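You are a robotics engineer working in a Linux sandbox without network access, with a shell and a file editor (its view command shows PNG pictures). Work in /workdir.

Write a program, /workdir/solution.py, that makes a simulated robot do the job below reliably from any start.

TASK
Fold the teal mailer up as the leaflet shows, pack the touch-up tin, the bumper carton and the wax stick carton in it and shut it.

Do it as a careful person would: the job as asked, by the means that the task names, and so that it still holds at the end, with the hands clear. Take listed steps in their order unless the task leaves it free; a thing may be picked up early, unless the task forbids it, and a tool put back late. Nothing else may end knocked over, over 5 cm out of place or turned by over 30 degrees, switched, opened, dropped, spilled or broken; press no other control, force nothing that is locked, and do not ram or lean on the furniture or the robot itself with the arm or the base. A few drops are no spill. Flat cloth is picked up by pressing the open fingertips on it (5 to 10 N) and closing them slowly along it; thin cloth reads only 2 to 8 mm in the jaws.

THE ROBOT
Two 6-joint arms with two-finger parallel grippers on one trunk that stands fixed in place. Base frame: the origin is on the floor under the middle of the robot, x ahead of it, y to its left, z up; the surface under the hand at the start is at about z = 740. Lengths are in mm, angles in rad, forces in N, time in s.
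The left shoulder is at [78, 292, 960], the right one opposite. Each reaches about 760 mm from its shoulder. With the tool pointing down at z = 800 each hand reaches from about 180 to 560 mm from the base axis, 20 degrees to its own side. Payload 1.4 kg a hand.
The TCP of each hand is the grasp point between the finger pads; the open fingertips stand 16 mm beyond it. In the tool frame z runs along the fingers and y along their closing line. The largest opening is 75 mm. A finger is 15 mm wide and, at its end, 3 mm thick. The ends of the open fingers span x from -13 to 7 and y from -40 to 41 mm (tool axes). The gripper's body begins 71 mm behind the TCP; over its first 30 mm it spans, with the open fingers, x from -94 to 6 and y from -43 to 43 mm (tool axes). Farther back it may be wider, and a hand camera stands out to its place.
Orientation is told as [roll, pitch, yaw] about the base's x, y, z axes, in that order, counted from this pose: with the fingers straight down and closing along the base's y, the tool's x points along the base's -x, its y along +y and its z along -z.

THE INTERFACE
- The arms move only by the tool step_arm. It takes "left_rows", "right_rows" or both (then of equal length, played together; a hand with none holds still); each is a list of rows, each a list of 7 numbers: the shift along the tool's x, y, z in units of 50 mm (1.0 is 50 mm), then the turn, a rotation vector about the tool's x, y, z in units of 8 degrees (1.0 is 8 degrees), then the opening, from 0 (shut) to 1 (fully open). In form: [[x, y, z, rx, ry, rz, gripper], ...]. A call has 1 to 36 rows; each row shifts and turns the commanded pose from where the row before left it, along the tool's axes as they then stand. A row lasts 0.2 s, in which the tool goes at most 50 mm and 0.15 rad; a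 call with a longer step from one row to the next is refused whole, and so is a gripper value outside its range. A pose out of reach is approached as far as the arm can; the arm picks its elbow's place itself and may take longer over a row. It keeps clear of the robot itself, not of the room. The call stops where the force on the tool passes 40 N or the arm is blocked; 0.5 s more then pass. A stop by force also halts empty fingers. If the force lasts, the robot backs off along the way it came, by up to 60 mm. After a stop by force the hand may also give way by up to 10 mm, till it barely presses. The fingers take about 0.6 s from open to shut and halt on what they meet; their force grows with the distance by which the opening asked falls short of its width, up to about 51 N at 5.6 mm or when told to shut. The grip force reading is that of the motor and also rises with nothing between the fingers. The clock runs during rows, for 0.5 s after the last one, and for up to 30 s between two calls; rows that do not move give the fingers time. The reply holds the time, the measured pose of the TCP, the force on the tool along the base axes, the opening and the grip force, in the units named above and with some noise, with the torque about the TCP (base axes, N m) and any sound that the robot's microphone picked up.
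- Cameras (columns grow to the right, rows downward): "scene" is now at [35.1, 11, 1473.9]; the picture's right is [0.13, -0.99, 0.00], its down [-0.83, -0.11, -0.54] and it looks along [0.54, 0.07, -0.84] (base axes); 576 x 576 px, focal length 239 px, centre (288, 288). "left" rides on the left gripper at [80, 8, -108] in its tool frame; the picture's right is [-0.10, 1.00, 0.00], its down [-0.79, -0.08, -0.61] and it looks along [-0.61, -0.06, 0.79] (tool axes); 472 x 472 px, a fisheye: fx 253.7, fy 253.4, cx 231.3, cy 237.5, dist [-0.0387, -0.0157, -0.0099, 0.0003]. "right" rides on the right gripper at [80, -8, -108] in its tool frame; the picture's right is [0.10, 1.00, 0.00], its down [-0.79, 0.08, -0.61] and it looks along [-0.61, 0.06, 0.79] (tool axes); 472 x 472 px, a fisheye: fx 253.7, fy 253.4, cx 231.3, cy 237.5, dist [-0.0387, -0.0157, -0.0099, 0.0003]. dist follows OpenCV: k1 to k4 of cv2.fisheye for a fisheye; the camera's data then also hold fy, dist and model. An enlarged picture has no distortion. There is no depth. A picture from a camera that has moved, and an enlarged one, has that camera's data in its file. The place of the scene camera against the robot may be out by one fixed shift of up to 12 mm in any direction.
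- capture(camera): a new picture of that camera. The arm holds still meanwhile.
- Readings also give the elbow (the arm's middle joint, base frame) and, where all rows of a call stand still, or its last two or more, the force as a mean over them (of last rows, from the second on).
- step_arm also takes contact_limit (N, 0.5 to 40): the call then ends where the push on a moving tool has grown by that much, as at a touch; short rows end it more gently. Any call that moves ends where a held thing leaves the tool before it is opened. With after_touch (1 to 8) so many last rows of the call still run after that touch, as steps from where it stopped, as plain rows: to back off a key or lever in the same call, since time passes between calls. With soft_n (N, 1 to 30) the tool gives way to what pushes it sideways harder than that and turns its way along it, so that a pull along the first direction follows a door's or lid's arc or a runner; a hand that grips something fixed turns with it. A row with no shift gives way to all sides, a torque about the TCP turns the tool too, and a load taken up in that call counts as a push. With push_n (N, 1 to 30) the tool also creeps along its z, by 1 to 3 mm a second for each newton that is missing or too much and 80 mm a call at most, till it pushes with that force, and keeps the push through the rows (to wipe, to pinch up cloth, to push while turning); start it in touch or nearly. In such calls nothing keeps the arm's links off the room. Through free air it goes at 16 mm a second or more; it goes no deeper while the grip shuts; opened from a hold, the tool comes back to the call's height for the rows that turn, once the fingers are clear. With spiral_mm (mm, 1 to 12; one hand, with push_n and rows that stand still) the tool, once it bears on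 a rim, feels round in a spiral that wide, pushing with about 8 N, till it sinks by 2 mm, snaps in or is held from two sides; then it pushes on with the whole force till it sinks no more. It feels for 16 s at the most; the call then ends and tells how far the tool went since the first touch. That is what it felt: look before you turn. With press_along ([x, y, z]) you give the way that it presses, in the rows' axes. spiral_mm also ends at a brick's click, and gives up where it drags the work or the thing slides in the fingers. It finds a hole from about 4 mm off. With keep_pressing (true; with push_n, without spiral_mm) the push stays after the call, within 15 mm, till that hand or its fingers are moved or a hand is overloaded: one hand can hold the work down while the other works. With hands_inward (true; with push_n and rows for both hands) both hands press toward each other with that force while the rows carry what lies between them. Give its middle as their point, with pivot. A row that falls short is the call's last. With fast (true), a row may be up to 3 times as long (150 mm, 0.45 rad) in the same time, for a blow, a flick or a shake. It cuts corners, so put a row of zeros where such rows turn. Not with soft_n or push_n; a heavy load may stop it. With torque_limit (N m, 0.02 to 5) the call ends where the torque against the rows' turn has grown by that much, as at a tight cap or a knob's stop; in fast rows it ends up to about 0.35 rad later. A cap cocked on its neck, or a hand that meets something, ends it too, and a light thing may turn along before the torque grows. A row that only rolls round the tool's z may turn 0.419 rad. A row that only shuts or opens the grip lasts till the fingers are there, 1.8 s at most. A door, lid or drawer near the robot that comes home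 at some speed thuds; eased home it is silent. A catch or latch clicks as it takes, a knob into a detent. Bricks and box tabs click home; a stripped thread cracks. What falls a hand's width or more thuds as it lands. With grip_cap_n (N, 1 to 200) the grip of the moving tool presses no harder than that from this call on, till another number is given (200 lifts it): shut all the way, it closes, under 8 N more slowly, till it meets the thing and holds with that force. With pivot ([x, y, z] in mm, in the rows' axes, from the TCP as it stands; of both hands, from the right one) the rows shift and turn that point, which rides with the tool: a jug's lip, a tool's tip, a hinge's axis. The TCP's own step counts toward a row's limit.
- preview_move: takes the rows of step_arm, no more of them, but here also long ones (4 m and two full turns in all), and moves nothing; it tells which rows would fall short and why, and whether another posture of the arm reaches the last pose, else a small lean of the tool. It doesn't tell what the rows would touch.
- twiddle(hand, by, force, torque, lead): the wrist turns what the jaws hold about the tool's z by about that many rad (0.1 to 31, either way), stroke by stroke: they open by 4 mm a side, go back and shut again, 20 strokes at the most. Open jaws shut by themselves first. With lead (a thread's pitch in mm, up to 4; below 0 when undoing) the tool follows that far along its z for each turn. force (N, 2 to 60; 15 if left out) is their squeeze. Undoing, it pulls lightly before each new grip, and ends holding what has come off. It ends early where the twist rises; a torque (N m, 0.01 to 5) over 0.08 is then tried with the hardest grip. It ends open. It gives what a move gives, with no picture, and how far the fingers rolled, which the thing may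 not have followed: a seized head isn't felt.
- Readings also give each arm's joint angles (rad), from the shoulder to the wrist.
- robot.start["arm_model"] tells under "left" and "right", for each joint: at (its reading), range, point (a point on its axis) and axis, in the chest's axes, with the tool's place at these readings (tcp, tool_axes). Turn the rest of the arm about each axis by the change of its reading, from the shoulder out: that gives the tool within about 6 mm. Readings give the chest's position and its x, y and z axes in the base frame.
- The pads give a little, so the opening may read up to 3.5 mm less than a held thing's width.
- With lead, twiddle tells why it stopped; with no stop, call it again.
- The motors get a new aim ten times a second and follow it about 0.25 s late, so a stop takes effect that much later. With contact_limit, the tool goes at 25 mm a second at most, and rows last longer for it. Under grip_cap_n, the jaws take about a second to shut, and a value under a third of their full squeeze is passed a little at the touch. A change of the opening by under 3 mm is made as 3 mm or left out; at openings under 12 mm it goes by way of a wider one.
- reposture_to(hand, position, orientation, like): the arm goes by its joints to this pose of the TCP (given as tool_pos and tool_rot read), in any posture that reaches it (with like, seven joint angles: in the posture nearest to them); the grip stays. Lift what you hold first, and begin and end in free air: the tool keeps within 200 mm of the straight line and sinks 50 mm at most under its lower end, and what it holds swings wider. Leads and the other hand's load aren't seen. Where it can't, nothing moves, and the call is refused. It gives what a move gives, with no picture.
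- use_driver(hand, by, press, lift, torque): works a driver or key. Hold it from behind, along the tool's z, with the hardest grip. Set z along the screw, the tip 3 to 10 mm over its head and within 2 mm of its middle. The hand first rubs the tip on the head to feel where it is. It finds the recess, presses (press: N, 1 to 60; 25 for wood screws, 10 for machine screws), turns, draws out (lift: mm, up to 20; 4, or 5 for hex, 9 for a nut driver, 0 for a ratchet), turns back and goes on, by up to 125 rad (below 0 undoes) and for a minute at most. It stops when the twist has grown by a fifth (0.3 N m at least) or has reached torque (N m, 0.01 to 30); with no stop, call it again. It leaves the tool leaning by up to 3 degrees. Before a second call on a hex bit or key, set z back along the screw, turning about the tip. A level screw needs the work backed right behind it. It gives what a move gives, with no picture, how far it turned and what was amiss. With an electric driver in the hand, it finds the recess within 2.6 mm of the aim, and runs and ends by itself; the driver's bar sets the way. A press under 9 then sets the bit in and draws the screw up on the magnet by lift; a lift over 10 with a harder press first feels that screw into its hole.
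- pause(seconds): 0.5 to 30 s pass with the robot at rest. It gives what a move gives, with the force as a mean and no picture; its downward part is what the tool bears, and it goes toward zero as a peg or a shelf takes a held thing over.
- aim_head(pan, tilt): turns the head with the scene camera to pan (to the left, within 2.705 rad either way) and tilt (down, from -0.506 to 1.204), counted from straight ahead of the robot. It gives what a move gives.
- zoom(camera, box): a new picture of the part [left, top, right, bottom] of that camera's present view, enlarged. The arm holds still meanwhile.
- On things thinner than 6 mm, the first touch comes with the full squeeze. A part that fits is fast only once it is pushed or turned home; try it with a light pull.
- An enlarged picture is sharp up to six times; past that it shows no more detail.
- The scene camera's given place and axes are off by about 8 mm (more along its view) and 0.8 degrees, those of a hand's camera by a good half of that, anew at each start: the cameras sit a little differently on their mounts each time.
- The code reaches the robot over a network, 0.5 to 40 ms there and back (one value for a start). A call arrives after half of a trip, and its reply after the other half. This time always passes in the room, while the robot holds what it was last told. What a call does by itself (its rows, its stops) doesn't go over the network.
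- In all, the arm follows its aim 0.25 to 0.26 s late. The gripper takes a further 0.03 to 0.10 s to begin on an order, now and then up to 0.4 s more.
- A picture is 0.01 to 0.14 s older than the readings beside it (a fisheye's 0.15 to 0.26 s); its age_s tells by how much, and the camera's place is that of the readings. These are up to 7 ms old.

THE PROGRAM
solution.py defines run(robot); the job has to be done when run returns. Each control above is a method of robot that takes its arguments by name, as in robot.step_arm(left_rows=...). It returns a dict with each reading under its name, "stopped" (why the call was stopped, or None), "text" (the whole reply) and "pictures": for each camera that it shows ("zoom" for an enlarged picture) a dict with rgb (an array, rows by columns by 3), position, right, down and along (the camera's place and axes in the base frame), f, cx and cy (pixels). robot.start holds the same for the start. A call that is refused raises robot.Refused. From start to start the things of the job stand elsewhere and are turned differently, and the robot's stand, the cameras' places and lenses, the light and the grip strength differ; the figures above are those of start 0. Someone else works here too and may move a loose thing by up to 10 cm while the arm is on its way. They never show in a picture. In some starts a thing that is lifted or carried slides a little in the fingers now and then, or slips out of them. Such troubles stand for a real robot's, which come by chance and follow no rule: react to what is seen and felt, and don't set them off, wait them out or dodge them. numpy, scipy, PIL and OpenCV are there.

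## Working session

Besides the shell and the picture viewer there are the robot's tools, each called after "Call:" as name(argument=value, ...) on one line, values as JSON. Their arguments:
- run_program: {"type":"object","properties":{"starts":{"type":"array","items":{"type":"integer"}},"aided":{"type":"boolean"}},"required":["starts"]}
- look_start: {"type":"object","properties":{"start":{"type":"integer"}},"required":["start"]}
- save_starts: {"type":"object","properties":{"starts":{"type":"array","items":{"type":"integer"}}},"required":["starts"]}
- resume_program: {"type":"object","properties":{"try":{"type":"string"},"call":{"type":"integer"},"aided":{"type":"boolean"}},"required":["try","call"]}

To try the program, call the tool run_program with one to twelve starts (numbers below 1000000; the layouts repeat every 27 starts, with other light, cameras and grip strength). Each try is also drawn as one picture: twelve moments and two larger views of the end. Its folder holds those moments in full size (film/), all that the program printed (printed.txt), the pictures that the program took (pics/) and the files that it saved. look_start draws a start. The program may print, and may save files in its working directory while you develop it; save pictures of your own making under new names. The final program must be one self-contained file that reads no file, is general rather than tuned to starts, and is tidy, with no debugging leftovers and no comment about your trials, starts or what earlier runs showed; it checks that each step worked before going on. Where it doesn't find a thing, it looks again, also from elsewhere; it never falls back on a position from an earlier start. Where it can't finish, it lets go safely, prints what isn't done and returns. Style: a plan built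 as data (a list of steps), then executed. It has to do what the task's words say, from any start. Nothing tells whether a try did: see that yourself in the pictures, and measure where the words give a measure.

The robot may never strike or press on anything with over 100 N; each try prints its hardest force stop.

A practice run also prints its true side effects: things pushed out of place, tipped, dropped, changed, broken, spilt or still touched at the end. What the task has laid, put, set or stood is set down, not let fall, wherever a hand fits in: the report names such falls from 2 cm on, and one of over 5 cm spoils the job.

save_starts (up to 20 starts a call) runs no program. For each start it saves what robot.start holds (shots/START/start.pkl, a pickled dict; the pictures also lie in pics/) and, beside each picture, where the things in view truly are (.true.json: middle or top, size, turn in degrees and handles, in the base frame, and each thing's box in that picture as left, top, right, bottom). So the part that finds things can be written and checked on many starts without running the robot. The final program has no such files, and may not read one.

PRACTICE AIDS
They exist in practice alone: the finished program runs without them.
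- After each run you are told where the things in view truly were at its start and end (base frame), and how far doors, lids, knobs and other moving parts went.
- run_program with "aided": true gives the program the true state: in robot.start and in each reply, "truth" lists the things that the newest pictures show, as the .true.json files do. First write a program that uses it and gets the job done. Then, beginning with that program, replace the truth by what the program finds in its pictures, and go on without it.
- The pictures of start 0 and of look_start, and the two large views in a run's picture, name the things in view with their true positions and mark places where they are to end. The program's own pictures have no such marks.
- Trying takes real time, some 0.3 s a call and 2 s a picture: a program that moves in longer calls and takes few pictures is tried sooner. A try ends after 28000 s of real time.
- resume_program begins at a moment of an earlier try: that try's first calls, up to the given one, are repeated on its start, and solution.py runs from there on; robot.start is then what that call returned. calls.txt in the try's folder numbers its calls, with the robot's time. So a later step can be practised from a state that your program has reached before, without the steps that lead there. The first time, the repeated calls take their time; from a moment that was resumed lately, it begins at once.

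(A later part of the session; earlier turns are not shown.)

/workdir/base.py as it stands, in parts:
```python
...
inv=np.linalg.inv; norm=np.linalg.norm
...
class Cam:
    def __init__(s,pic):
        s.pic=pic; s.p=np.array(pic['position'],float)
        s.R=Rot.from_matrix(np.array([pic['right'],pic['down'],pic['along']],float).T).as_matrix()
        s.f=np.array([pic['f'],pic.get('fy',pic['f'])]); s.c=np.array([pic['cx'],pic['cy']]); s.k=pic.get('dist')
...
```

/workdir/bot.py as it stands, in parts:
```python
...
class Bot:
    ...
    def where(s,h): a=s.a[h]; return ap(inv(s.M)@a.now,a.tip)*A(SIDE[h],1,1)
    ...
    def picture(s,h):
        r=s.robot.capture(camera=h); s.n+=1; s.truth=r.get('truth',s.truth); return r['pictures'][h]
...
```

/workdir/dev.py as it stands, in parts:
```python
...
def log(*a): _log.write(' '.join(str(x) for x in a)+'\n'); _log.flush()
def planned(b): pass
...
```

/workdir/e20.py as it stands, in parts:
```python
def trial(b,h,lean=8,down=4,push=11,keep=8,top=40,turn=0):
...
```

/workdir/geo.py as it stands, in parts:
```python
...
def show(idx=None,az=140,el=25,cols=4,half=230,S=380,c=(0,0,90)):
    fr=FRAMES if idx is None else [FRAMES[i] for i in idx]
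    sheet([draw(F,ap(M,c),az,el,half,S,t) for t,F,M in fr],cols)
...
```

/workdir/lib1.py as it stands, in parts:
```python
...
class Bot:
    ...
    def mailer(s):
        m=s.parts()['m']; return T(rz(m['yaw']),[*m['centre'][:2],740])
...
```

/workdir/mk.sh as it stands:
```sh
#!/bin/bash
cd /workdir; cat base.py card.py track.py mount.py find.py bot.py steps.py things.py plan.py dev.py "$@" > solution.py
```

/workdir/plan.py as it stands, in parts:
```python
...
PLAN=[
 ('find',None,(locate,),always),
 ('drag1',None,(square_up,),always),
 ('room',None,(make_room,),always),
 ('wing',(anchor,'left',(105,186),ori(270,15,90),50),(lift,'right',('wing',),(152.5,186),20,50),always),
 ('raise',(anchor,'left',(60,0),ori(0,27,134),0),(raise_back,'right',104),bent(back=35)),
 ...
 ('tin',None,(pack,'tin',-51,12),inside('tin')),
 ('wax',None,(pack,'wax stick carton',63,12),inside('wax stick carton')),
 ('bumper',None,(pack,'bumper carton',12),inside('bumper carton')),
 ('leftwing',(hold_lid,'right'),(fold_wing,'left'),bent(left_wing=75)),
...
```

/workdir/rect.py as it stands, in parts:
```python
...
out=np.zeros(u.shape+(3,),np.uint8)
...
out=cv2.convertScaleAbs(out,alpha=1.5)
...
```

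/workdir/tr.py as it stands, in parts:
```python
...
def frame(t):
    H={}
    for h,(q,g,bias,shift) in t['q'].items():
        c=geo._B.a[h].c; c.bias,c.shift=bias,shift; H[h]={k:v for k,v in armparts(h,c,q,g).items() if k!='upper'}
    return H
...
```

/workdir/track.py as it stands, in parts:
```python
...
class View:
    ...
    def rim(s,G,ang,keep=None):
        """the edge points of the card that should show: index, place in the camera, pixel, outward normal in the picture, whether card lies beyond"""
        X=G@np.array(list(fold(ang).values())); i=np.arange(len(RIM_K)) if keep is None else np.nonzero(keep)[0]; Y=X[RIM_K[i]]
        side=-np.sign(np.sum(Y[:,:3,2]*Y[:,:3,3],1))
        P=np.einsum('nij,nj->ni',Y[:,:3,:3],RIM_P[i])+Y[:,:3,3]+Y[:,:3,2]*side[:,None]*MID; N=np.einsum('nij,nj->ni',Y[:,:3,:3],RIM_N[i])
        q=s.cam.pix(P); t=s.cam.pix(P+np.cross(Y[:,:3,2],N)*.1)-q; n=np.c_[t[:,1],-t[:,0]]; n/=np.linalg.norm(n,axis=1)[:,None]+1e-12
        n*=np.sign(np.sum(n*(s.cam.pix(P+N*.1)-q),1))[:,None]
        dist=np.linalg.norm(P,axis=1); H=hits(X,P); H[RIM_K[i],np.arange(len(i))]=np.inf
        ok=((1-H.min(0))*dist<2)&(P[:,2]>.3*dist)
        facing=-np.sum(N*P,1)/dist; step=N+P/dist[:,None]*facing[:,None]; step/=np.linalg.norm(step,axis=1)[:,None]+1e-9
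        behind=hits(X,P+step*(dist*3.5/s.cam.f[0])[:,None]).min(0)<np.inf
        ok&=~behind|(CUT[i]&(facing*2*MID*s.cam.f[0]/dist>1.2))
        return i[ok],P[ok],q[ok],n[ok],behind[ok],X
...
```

View /tmp/a.png

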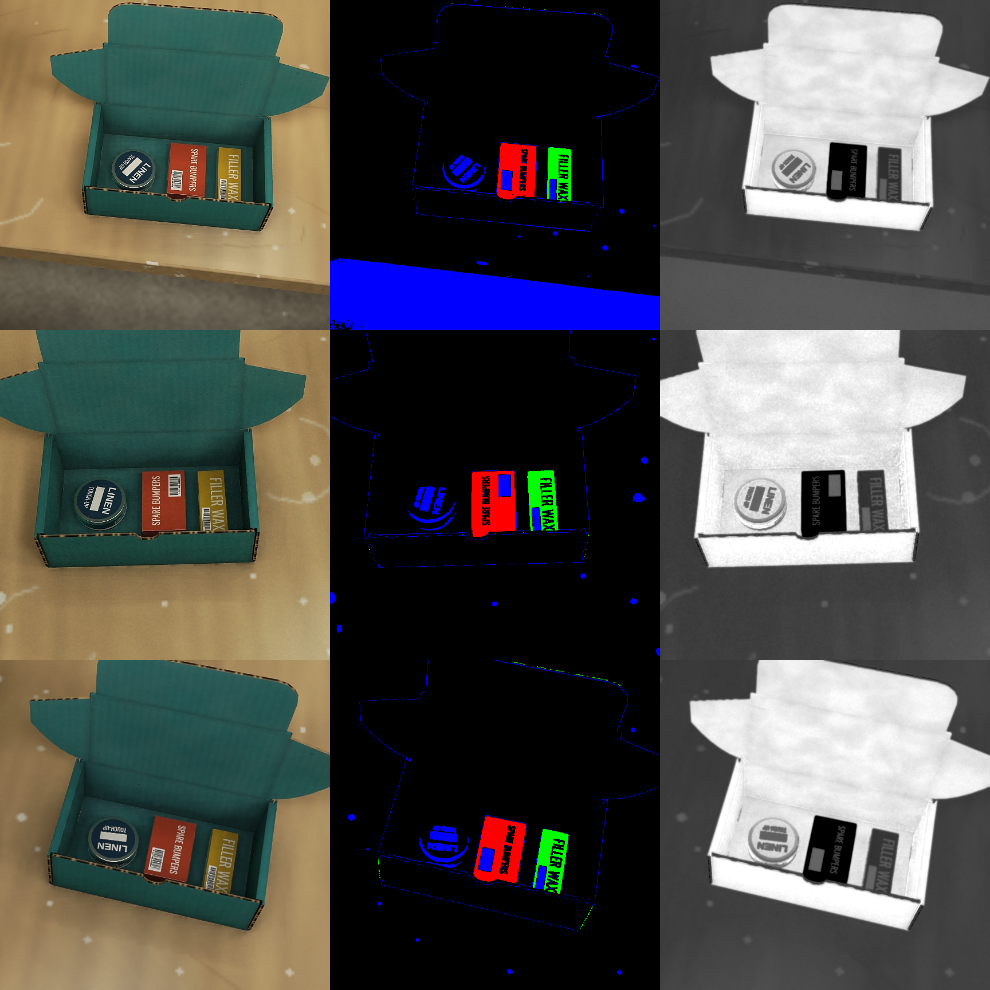

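```bash
mkdir -p /workdir/src /workdir/old && cd /workdir && mv an*.py d[0-9]*.py e[0-9]*.py lib?.py vis0.py kin.py geo1.py rect.py tr.py mk.sh old/ && cp base.py card.py track.py mount.py find.py bot.py steps.py things.py plan.py dev.py geo.py go.sh old/ && cd src && cat > 1_geometry.py <<'E'
"""Folds the teal mailer, packs the tin and the two cartons in it and shuts it.

The mailer is modelled as stiff panels joined by creases. Fitting that model to the teal outline in a picture gives
the mailer's place, the angles of its creases and the errors of the arm that carries the camera. One hand holds the
mailer while the other bends a panel past its goal, so that it springs back to a right angle. PLAN, at the end, lists
the steps and the check of each; after trouble the robot lets go, looks afresh and repeats what is not done.

Lengths are in mm, forces in N and angles in degrees (joint angles in rad). The mailer's frame has its origin under
the middle of the base, with u to the right, v towards the lid and z up. Moves are written for the right hand; the
left hand takes their mirror image.
"""
import contextlib
import itertools
import math
import re
from collections import Counter, namedtuple

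import cv2
import numpy as np
from numpy.linalg import inv, norm
from scipy.linalg import block_diag
from scipy.ndimage import map_coordinates
from scipy.optimize import least_squares
from scipy.spatial.transform import Rotation

DEG = np.pi / 180
TABLE = 740
HANDS = ('left', 'right')
SIDE = {'left': -1, 'right': 1}
OTHER = {'left': 'right', 'right': 'left'}


class Trouble(Exception):
    """A step has not gone as planned."""


# ---- Geometry ----

DOWNWARD = np.diag([-1., 1., -1.])  # the tool's axes when it points straight down


def vec(*values):
    return np.array(values, float)


def cos_sin(angle):
    return vec(math.cos(angle * DEG), math.sin(angle * DEG))


def wrap(angle):
    return (angle + 180) % 360 - 180


def sweep(start, end, count):
    """`count` even steps from `start`, which is left out, to `end`."""
    return np.linspace(start, end, count + 1)[1:]


def mirror(hand):
    return vec(SIDE[hand], 1, 1)


def skew(a):
    return np.array([[0, -a[2], a[1]], [a[2], 0, -a[0]], [-a[1], a[0], 0]])


def rotation(rotvec):
    angle = norm(rotvec)
    K = skew(rotvec / max(angle, 1e-12))
    return np.eye(3) + math.sin(angle) * K + (1 - math.cos(angle)) * K @ K


def rotvec_of(X):
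    return Rotation.from_matrix(X[:3, :3]).as_rotvec()


def turn(axis, angle):
    return rotation(np.eye(3)['xyz'.index(axis)] * angle * DEG)


def from_axes(axes):
    """The rotation that is nearest to three rounded axes."""
    return Rotation.from_matrix(np.array(axes, float).T).as_matrix()


def aim(camera, lean=0, towards=0):
    """A tool orientation: its camera stands at one azimuth, and its fingers lean from straight down towards another."""
    c, s = cos_sin(towards)
    return rotation(vec(s, -c, 0) * lean * DEG) @ turn('z', camera - 180) @ DOWNWARD


def pose(R=np.eye(3), p=(0, 0, 0)):
    X = np.eye(4)
    X[:3, :3], X[:3, 3] = R, p
    return X


def apply(X, points):
    return np.asarray(points, float) @ X[:3, :3].T + X[:3, 3]


def blend(X, Y, t):
    return pose(X[:3, :3] @ rotation(t * rotvec_of(inv(X) @ Y)), X[:3, 3] + t * (Y[:3, 3] - X[:3, 3]))


def flat(x, y, yaw):
    """The pose of something that lies on the table."""
    return pose(turn('z', yaw), (x, y, TABLE))


def yaw_of(X):
    return math.atan2(X[1, 0], X[0, 0]) / DEG


def close(X, Y, distance, angle):
    return norm(X[:2, 3] - Y[:2, 3]) < distance and abs(wrap(yaw_of(X) - yaw_of(Y))) < angle


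def cuboid(xs, ys, zs):
    return np.array(list(itertools.product(xs, ys, zs)), float)


def cylinder(a, b, radius, sides=8):
    a, b = vec(*a), vec(*b)
    axis = (b - a) / norm(b - a)
    e = np.cross(axis, (.3, .5, .8))
    ring = np.array([cos_sin(360 * i / sides) for i in range(sides)]) @ (e, np.cross(axis, e)) * radius / norm(e)
    return np.vstack([a + ring, b + ring])


DESK = flat(0, 0, -90)  # the table in front of the robot, with axes like those of a mailer that lies square to it


E
cat > 2_mailer.py <<'E'
# ---- The mailer ----

Panel = namedtuple('Panel', 'parent crease outward outline')
HALF_CARD = 1.35  # half the card's thickness


def mirrored(outline):
    return [(-u, v) for u, v in outline[::-1]]


def blank():
    """The panels as they lie in the flat blank: each has a point on its crease and the direction from there into it."""
    def both(outline):
        return outline + mirrored(outline)

    notch = [(6, -116), (10, -120), (11, -125.3)]
    corner = [(88, 276), (86, 285.5), (81, 292.5), (74, 296.5), (66, 298)]
    tabs = [(247.5, -42), (251, -40), (251, -20), (247.5, -18), (247.5, 18), (251, 20), (251, 40), (247.5, 42)]
    curve = [(100, 128.8), (110, 132.6), (120, 138.3), (130, 146.8), (140, 157.5)]
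    panels = {
        'base': Panel(None, (0, 0), (0, 1), both([(103.4, -56.4), (103.4, 56.5)])),
        'front': Panel('base', (0, -56.4), (0, -1), [(0, -114.5)] + both(notch + [(100, -125.3), (100, -56.4)])),
        'back': Panel('base', (0, 56.5), (0, 1), both([(100, 56.5), (100, 125.5)])),
        'lid': Panel('back', (0, 125.5), (0, 1), both([(92.4, 125.5), (92.4, 235)])),
        'tuck': Panel('lid', (0, 235), (0, 1), both([(88, 235)] + corner)),
    }
    right_side = (
        ('front ear', 'front', [(100, -123.5), (129, -121.5), (153, -107), (153, -64), (149.5, -60.3), (100, -60.3)]),
        ('back ear', 'back', [(100, 60.3), (149.5, 60.3), (153, 64), (153, 107), (129, 121.5), (100, 123.5)]),
        ('outer', 'base', [(103.4, -57), (110, -58), (172.2, -58), (172.2, 58), (110, 58), (103.4, 57)]),
        ('top', 'outer', [(172.2, -56), (179.2, -54), (179.2, 54), (172.2, 56)]),
        ('inner', 'top', [(179.2, -54), (247.5, -51), *tabs, (247.5, 51), (179.2, 54)]),
        ('wing', 'lid', [(92.4, 128), *curve, (152.5, 174), (152.5, 207.5), (92.4, 229)]),
    )
    for hand, side in SIDE.items():
        for name, parent, outline in right_side:
            panels[f'{hand} {name}'] = Panel(parent if parent in panels else f'{hand} {parent}',
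                                             (side * outline[0][0], 0), (side, 0),
                                             outline if side > 0 else mirrored(outline))
    return panels


PANELS = blank()
CREASES = list(PANELS)[1:]  # a crease has the name of the panel beyond it
CORNERS = {name: np.array([(u, v, 0) for u, v in panel.outline], float) for name, panel in PANELS.items()}
OUTLINE = np.vstack(list(CORNERS.values()))
SLOTS = [np.array([(95, 18), (100, 18), (100, 42), (95, 42)]) * (su, sv) for su in (1, -1) for sv in (1, -1)]


def sided(hand, values):
    """Completes names such as 'wing' with the hand's side."""
    return {name if name in PANELS else f'{hand} {name}': x for name, x in values.items()}


def crease_axis(name):
    u, v = PANELS[name].outward
    return vec(v, -u, 0)


def fold(angles):
    """For each panel, the pose that takes its points from the flat blank into the folded mailer."""
    poses = {'base': pose(p=(0, 0, HALF_CARD))}
    for name in CREASES:
        R, point = rotation(crease_axis(name) * angles.get(name, 0) * DEG), vec(*PANELS[name].crease, 0)
        poses[name] = poses[PANELS[name].parent] @ pose(R, point - R @ point)
    return poses


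def hangs_on(name, crease):
    return name == crease or name != 'base' and hangs_on(PANELS[name].parent, crease)


def raster(name):
    """A panel's area in the flat blank, on a grid of 1 mm."""
    corners = np.round((CORNERS[name][:, :2] + 310) * 8).astype(np.int32)
    return cv2.fillPoly(np.zeros((620, 620), np.uint8), [corners], 1, shift=3)


def cell(points):
    index = np.clip(points[..., :2] + 310.5, 0, 619).astype(int)
    return index[..., 1], index[..., 0]


def rim_points():
    """Points along the panels' edges and the slots, each with the number of its panel and its outward normal."""
    rows = []
    for number, (name, panel) in enumerate(PANELS.items()):
        for loop, sign in [(np.array(panel.outline), 1)] + [(slot, -1) for slot in SLOTS if name == 'base']:
            ends = np.roll(loop, -1, 0)
            sign *= np.sign(np.sum(loop[:, 0] * ends[:, 1] - loop[:, 1] * ends[:, 0]))
            for a, b in zip(loop, ends):
                length = norm(b - a)
                along, count = (b - a) / length, max(1, int((length - 3) / 4)) * (length >= 6)
                for i in range(count):
                    u, v = a + along * ((i + .5) / count * (length - 3) + 1.5)
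                    if not (abs(u) > 246 and 16 < abs(v) < 44):  # the tabs vanish in the slots
                        rows.append((number, u, v, 0, sign * along[1], -sign * along[0], 0))
    rows = np.array(rows)
    return rows[:, 0].astype(int), rows[:, 1:4], rows[:, 4:]


MOVED_BY = np.array([[hangs_on(name, crease) for crease in CREASES] for name in PANELS])
AREAS = np.array([raster(name) for name in PANELS])
RIM_PANEL, RIM_POINT, RIM_NORMAL = rim_points()
RIM_IS_CUT = ~AREAS.any(0)[cell(RIM_POINT + 1.6 * RIM_NORMAL)] | (np.abs(RIM_POINT[:, :2]) < (101, 45)).all(1)


def ray_hits(poses, points):
    """For each panel and each ray from the origin through a point: the share of the way at which they meet, or inf."""
    into = inv(poses)
    origin, ray = into[:, None, :3, 3], np.einsum('kij,nj->kni', into[:, :3, :3], points)
    share = -origin[..., 2] / (ray[..., 2] + 1e-12)
    on_panel = AREAS[(np.arange(len(poses))[:, None], *cell(origin + share[..., None] * ray))] > 0
    return np.where(on_panel & (share > 0), share, np.inf)


E
cat > 3_vision.py <<'E'
# ---- Seeing the mailer ----

Rim = namedtuple('Rim', 'panel points pixels normals')
Fit = namedtuple('Fit', 'pose twist covariance angles spread seen matched')
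CELL = 4
TABLE_GRID = np.stack(np.meshgrid(np.arange(0, 1000, CELL), np.arange(-700, 700, CELL), TABLE, indexing='ij'), -1)[:, :, 0]


def camera_pose(picture):
    return pose(from_axes([picture['right'], picture['down'], picture['along']]), picture['position'])


class View:
    """A picture with its camera. Pixels that may show the given parts of the robot are not `free`."""

    def __init__(self, picture, place, far_parts=(), near_parts=()):
        self.pose, self.rgb, self.dist = place, picture['rgb'], picture.get('dist')
        self.focal, self.centre = vec(picture['f'], picture.get('fy', picture['f'])), vec(picture['cx'], picture['cy'])
        self.smooth = cv2.GaussianBlur(self.rgb.astype(np.float32), (0, 0), .7)
        red, green = self.smooth[..., 0], self.smooth[..., 1]
        self.chroma = green - red
        hue = self.chroma / (green + red + 10)
        self.teal = np.clip((hue - .05) / .2, 0, 1)
        grey = ((hue > -.09) & (hue < .14) | (self.smooth.max(2) < 14)).astype(np.uint8)
        grey = cv2.morphologyEx(grey, cv2.MORPH_OPEN, np.ones((5, 5)))
        robot = grey & cv2.dilate(self.cover(far_parts), np.ones((25, 25))) | self.cover(near_parts)
        self.free = cv2.dilate(robot, np.ones((7, 7))) == 0
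        if self.dist is not None:
            rows, columns = np.indices(hue.shape)
            self.free &= np.hypot(columns - self.centre[0], rows - self.centre[1]) < 1.02 * self.focal[0]

    def project(self, points):
        """The pixels of points that are given in the camera's frame."""
        if self.dist is None:
            return self.centre + self.focal * points[..., :2] / np.maximum(points[..., 2:], 1)
        radius = norm(points[..., :2], axis=-1, keepdims=True) + 1e-9
        angle = np.arctan2(radius, points[..., 2:])
        stretch = np.polyval([*self.dist[::-1], 1], np.minimum(angle, 1.3) ** 2)
        return self.centre + self.focal * points[..., :2] / radius * angle * stretch

    def pixels(self, points):
        return self.project(apply(inv(self.pose), points))

    def on_table(self, pixels, height):
        rays = (pixels - self.centre) / self.focal
        if self.dist is not None:
            rays = cv2.fisheye.undistortPoints(rays[:, None], np.eye(3), vec(*self.dist))[:, 0]
        rays = rays @ self.pose[:3, :2].T + self.pose[:3, 2]
        return self.pose[:3, 3] + rays * (TABLE + height - self.pose[2, 3]) / np.minimum(rays[:, 2:], -.05)

    def cover(self, bodies):
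        """The pixels that convex bodies cover."""
        mask = np.zeros(self.rgb.shape[:2], np.uint8)
        for corners in bodies:
            corners = apply(inv(self.pose), corners)
            points = (corners[:, None] + corners).reshape(-1, 3) / 2
            pixels = np.clip(self.project(points[points[:, 2] > 15]), -3000, 3000).astype(np.int32)
            if len(pixels) > 2:
                cv2.fillConvexPoly(mask, cv2.convexHull(pixels), 1)
        return mask

    @staticmethod
    def sample(image, pixels, outside=0):
        return map_coordinates(image, [pixels[..., 1] - .5, pixels[..., 0] - .5], order=1, cval=outside)

    def usable(self, pixels):
        index, size = np.floor(pixels).astype(int), np.array(self.free.shape[::-1])
        column, row = np.moveaxis(np.clip(index, 0, size - 1), -1, 0)
        return ((index > 2) & (index < size - 3)).all(-1) & self.free[row, column]

    def rectified(self, image, grid=TABLE_GRID):
        """The image's values at a grid of points in the room; 0 where they are hidden."""
        points = apply(inv(self.pose), grid)
        pixels = self.project(points)
        shown = self.usable(pixels) & (points[..., 2] > .3 * norm(points, axis=-1))
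        return (self.sample(image.astype(np.float32), pixels) * shown).astype(np.float32)

    def rim(self, panels, chosen=True):
        """The edge points that should show, for the panels' poses in the camera's frame."""
        index = np.nonzero(np.broadcast_to(chosen, RIM_PANEL.shape))[0]
        X = panels[RIM_PANEL[index]]
        face, origin = X[:, :3, 2], X[:, :3, 3]
        near_face = -np.sign(np.sum(face * origin, 1))[:, None] * face * HALF_CARD
        points = np.einsum('nij,nj->ni', X[:, :3, :3], RIM_POINT[index]) + origin + near_face
        outward = np.einsum('nij,nj->ni', X[:, :3, :3], RIM_NORMAL[index])
        pixels = self.project(points)
        normals = (self.project(points + .1 * np.cross(face, outward)) - pixels)[:, ::-1] * (1, -1)
        normals /= norm(normals, axis=1, keepdims=True) + 1e-12
        normals *= np.sign(np.sum(normals * (self.project(points + .1 * outward) - pixels), 1))[:, None]
        distance = norm(points, axis=1)
        hits = ray_hits(panels, points)
        hits[RIM_PANEL[index], np.arange(len(index))] = np.inf
        shown = ((1 - hits.min(0)) * distance < 2) & (points[:, 2] > .3 * distance)
        # Against other card an edge shows only by its brown cut face.
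        pixel_size, facing = distance / self.focal[0], -np.sum(outward * points, 1) / distance
        beside = outward + points * (facing / distance)[:, None]
        beside *= (3.5 * pixel_size / (norm(beside, axis=1) + 1e-9))[:, None]
        on_card = ray_hits(panels, points + beside).min(0) < np.inf
        shown &= ~on_card | RIM_IS_CUT[index] & (2 * HALF_CARD * facing > 1.2 * pixel_size)
        return Rim(RIM_PANEL[index][shown], points[shown], pixels[shown], normals[shown])

    def contrast(self, pixels, normals):
        """How clearly teal ends at these pixels, from 0 to 1."""
        inner, outer = (self.sample(self.chroma, pixels + side * normals) for side in (-2.5, 2.5))
        return np.clip((inner - outer) / (np.abs(inner) + 6), 0, 1) * self.sample(self.teal, pixels - 2.5 * normals)

    def match(self, pixels, normals, reach):
        """How far along its normal the teal ends at each pixel, and whether it does within `reach`."""
        offsets = np.arange(-reach - 2.5, reach + 2.51, .5)
        line = pixels[:, None] + offsets[:, None] * normals[:, None]
        chroma, teal = self.sample(self.chroma, line), self.sample(self.teal, line)
        j = np.arange(5, len(offsets) - 5)
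        drop = np.clip((chroma[:, j - 4] - chroma[:, j + 4]) / (np.abs(chroma[:, j - 4]) + 6), 0, 1)
        drop *= teal[:, j - 5] * self.usable(line[:, j])
        before, slope, after = (chroma[:, k - 1] - chroma[:, k + 1] for k in (j - 1, j, j + 1))
        merit = drop * (drop > .3) * (slope >= np.maximum(before, after)) * (slope > 1)
        k, i = j[(merit * (1 - .5 * np.abs(offsets[j]) / reach)).argmax(1)], np.arange(len(pixels))
        excess = chroma[i, k] - (chroma[i, k - 4] + chroma[i, k + 4]) / 2
        fine = np.clip(excess / np.maximum(chroma[i, k - 1] - chroma[i, k + 1], 1e-3), -1, 1)
        return offsets[k] + fine, merit.max(1) > 0


def panel_poses(mailer, angles):
    return mailer @ np.array(list(fold(angles).values()))


def refine(view, expected, covariance, angles, slack, start=None):
    """Fits the model to the picture's edges.

    `expected` is the mailer's pose in the camera's frame and `covariance` that of its twist; `slack` tells how many
    degrees each crease may differ from `angles`. The fit begins at the pose `start`, if one is given.
    """
    n, current = len(CREASES), expected if start is None else start
    prior = block_diag(np.diag([(slack.get(name, .01) * DEG) ** -2 for name in CREASES]), inv(covariance))
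    offset = current @ inv(expected)
    change, fitted = np.r_[np.zeros(n), offset[:3, 3], rotvec_of(offset)], angles
    for reach in (20, 12, 8, 5, 3, 3):
        panels = panel_poses(current, fitted)
        rim = view.rim(panels)
        seen = rim.panel[view.usable(rim.pixels)]
        error, found = view.match(rim.pixels, rim.normals, reach)
        error, (panel, points, pixels, normals) = error[found], (x[found] for x in rim)
        slope = np.stack([np.sum((view.project(points + .1 * e) - pixels) * normals, 1) / .1 for e in np.eye(3)], 1)
        swings = [np.cross(points - apply(X, (*PANELS[name].crease, 0)), slope) @ X[:3, :3] @ crease_axis(name)
                  for name, X in zip(CREASES, panels[1:])]
        J = np.c_[MOVED_BY[panel] * np.stack(swings, 1), slope, np.cross(points, slope)]
        step = np.zeros(n + 6)
        for softness in (2, 1, 1, 1, 1):
            outlier = 1 + ((error - J @ step) / max(reach / 4, .8) / softness) ** 2
            weight = outlier ** (-1 if reach > 4 else -2) / max(reach / 2, 1.5) ** 2
            information = J.T @ (J * weight[:, None]) + prior
            step = np.linalg.solve(information, J.T @ (weight * error) - prior @ change)
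        change += step
        fitted = {name: angles[name] + x / DEG for name, x in zip(CREASES, change)}
        current = pose(rotation(step[n + 3:]), step[n:n + 3]) @ current
    spread, names = inv(information), np.array(list(PANELS))
    return Fit(current, change[n:], spread[n:, n:], fitted, dict(zip(CREASES, np.sqrt(np.diag(spread)) / DEG)),
               Counter(names[seen]), Counter(names[panel[np.abs(error - J @ step) < 1.3]]))


def agreement(fit):
    """The share of the expected edge points that the picture bears out."""
    return fit.matched.total() / max(fit.seen.total(), 90)


def edge_merit(view, panels, crease):
    """How well the picture shows the edges of all that hangs on a crease."""
    rim = view.rim(panels, MOVED_BY[RIM_PANEL, CREASES.index(crease)])
    contrast = np.max([view.contrast(rim.pixels + shift * rim.normals, rim.normals) for shift in (-2, 0, 2)], 0)
    return np.sum((contrast - .35)[view.usable(rim.pixels)])


def search(view, angles, near=None, reach=150, turning=180):
    """The mailer's rough pose: where its outline covers the most teal and the least of anything else."""
    half, eye = 85, view.pose[:3, 3]
    teal = view.rectified(2 * view.teal - 1)
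    if near is None:
        near = flat(*TABLE_GRID[np.unravel_index(cv2.blur(np.maximum(teal, 0), (50, 50)).argmax(), teal.shape)][:2], 0)
    allowed, padded = norm(TABLE_GRID - near[:3, 3], axis=-1) < reach, np.pad(teal, half)
    outlines = [apply(X, CORNERS[name]) for name, X in fold(angles).items()]
    best, most = None, 500
    for yaw in yaw_of(near) + np.arange(-turning, turning, 3):
        shape = np.zeros((2 * half + 1,) * 2, np.float32)
        for outline in outlines:
            corners = apply(flat(*near[:2, 3], yaw), outline)
            shadow = eye + (corners - eye) * (eye[2] - TABLE) / np.maximum(eye[2] - corners[:, 2:], 30)
            cv2.fillPoly(shape, [np.round((shadow - near[:3, 3])[:, 1::-1] / CELL + half).astype(np.int32)], 1)
        score = cv2.matchTemplate(padded, shape, cv2.TM_CCORR) * allowed
        if score.max() > most:
            best, most = flat(*TABLE_GRID[np.unravel_index(score.argmax(), score.shape)][:2], yaw), score.max()
    return best


def rescan(views, mailer, angles, creases):
    """The angles of creases that may stand anywhere: each in turn is set where the outline best covers the teal."""
    gains = [(2 * view.teal - 1) * view.free * (norm(mailer[:3, 3] - view.pose[:3, 3]) / view.focal[0]) ** 2
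             for view in views]  # in square millimetres

    def merit(trial):
        panels = [apply(mailer @ X, CORNERS[name]) for name, X in fold(trial).items()]
        total = -3 * sum(abs(trial[name] - angles[name]) for name in creases)
        for view, gain in zip(views, gains):
            mask = np.zeros(gain.shape, np.uint8)
            for corners in panels:
                outline = np.linspace(corners, np.roll(corners, -1, 0), 3, endpoint=False, axis=1).reshape(-1, 3)
                cv2.fillPoly(mask, [np.clip(view.pixels(outline), -3000, 3000).astype(np.int32)], 1)
            total += cv2.mean(gain, mask)[0] * cv2.countNonZero(mask)
        return total

    best = dict(angles)
    for step, name in itertools.product((12, 12, 3), creases):
        least, most = (-50, 130) if name.endswith(('ear', 'wing')) else (-6, 115)
        trials = [{name: best[name] + step * k} for k in (range(-15, 16) if step > 3 else range(-4, 5))]
        trials = [trial for trial in trials if least < trial[name] < most]
        for child in (c for c in creases if PANELS[c].parent == name and PANELS[c].outward == PANELS[name].outward):
            trials += [{**trial, child: max(best[child] + best[name] - trial[name], 0)} for trial in trials]
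        best = max([best] + [{**best, **trial} for trial in trials], key=merit)
    return best


# ---- Seeing the other things ----

SIZES = {'tin': (54, 54, 22), 'wax stick carton': (80, 28, 19), 'bumper carton': (70, 45, 20)}
FAN = np.array([cos_sin(angle) for angle in np.arange(0, 360, 11.25)]).T


def tints(view):
    """The logarithms of red, green and blue, measured against those of the wooden table top."""
    colours = np.log(view.smooth + 5)
    red, green, blue = colours.transpose(2, 0, 1)
    wood = view.free & (red > green) & (red - green < .4) & (green - blue > .2)
    return (colours - np.median(colours[wood if wood.any() else view.free], 0)).transpose(2, 0, 1)


def colour_mask(view, name):
    red, green, blue = tints(view)
    if name == 'tin':
        return cv2.morphologyEx(((blue - red > .3) & view.free).astype(np.uint8), cv2.MORPH_OPEN, np.ones((5, 5)))
    mask = red - green > .33 if name == 'bumper carton' else (green - blue > .22) & (np.abs(red - green) < .28)
    return cv2.morphologyEx(cv2.medianBlur((mask & view.free).astype(np.uint8), 3), cv2.MORPH_CLOSE, np.ones((13, 13)))


def fit_item(view, name, hull):
    """The pose on the table at which a thing best fills an outline in the picture, and the error left, in pixels."""
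    length, width, height = SIZES[name]
    shape = (cylinder((0, 0, height - 1), (0, 0, height), length / 2 - 3, 16) if name == 'tin' else
             cuboid((-length / 2, length / 2), (-width / 2, width / 2), (0, height)))
    middle = view.on_table(hull, shape[:, 2].mean()).mean(0)
    scale, extent = view.focal[0] / norm(middle - view.pose[:3, 3]), (hull @ FAN).max(0)

    def gaps(x):
        return np.r_[((view.pixels(apply(flat(*x[:3]), shape)) @ FAN).max(0) + x[3] - extent) / scale, x[3]]

    fits = [least_squares(gaps, vec(*middle[:2], yaw, 0), loss='soft_l1', max_nfev=25)
            for yaw in ((0,) if name == 'tin' else (0, 45, 90, 135))]
    fit = min(fits, key=lambda f: f.cost)
    return flat(*fit.x[:3]), (np.abs(fit.fun).mean() * scale + max(abs(fit.x[3]) - 2, 0)) / (1 + 1.5 * scale)


def find_item(view, name, near=None):
    """The pose of the tin or a carton on the table, from the outline of its colour; None if it does not show."""
    (red, green, blue), mask, length = tints(view), colour_mask(view, name), SIZES[name][0]
    best, least = None, 2.2
    for contour in cv2.findContours(mask, cv2.RETR_EXTERNAL, cv2.CHAIN_APPROX_NONE)[0]:
        hull = cv2.convexHull(contour)[:, 0] + .5
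        ground = view.on_table(hull, 15)[:, :2]
        middle, size = (ground.min(0) + ground.max(0)) / 2, norm(np.ptp(ground, axis=0))
        if len(contour) < 25 or not (.7 * length < size < 2.6 * length and 150 < middle[0] < 850 and abs(middle[1]) < 680):
            continue
        x, y, w, h = cv2.boundingRect(contour)
        patch = np.s_[y:y + h, x:x + w]
        printed = np.ptp(np.percentile(green[patch][mask[patch] > 0], (10, 95))) > .6 and green[patch].max() > -.4
        if name == 'tin' and (not printed or view.teal[patch].mean() > .3):
            continue
        ring = hull.mean(0) + 1.7 * (contour[:, 0] - hull.mean(0))
        on_wood = np.mean((np.abs(view.sample(blue - red, ring, 9)) < .25) & (view.sample(green, ring) > -.9))
        if on_wood > .4 if near is None else norm(middle - near[:2, 3]) < 160:
            place, error = fit_item(view, name, hull)
            if error < least:
                best, least = place, error
    return best


def find_in_box(view, mailer, name):
    """The points (u, v) of a thing's top that show between the walls of the box; None if it is not there."""
    grid = np.stack(np.meshgrid(np.arange(-93, 94), np.arange(-28, 54), SIZES[name][2] + 3), -1)[:, :, 0]
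    mask = colour_mask(view, name)
    if name == 'tin':  # its label is bluer than the card
        _, green, blue = tints(view)
        mask = blue - green > np.median((blue - green)[view.teal > .9]) + .2
    mask = (view.rectified(mask, apply(mailer, grid)) > .5).astype(np.uint8)
    mask = cv2.morphologyEx(cv2.morphologyEx(mask, cv2.MORPH_OPEN, np.ones((3, 3))), cv2.MORPH_CLOSE, np.ones((17, 17)))
    _, labels, stats, _ = cv2.connectedComponentsWithStats(mask)
    areas = stats[1:, cv2.CC_STAT_AREA]
    return grid[labels == 1 + areas.argmax()][:, :2] if areas.max(initial=0) > 400 else None


def find_leaflet(view):
    """How far ahead the foot of the leaflet stands; None if it does not show."""
    red, _, blue = tints(view)
    paper = (view.rectified((blue - red > .35) & (red > -.25)) > .5).astype(np.uint8)
    paper = cv2.morphologyEx(paper, cv2.MORPH_OPEN, np.ones((1, 12)))
    paper *= (TABLE_GRID[..., 0] > 450) & (np.abs(TABLE_GRID[..., 1]) < 400)
    rows = np.nonzero(paper.sum(1) > 10)[0]
    return CELL * rows[0] if len(rows) else None


E
```

```text
(no output)
```

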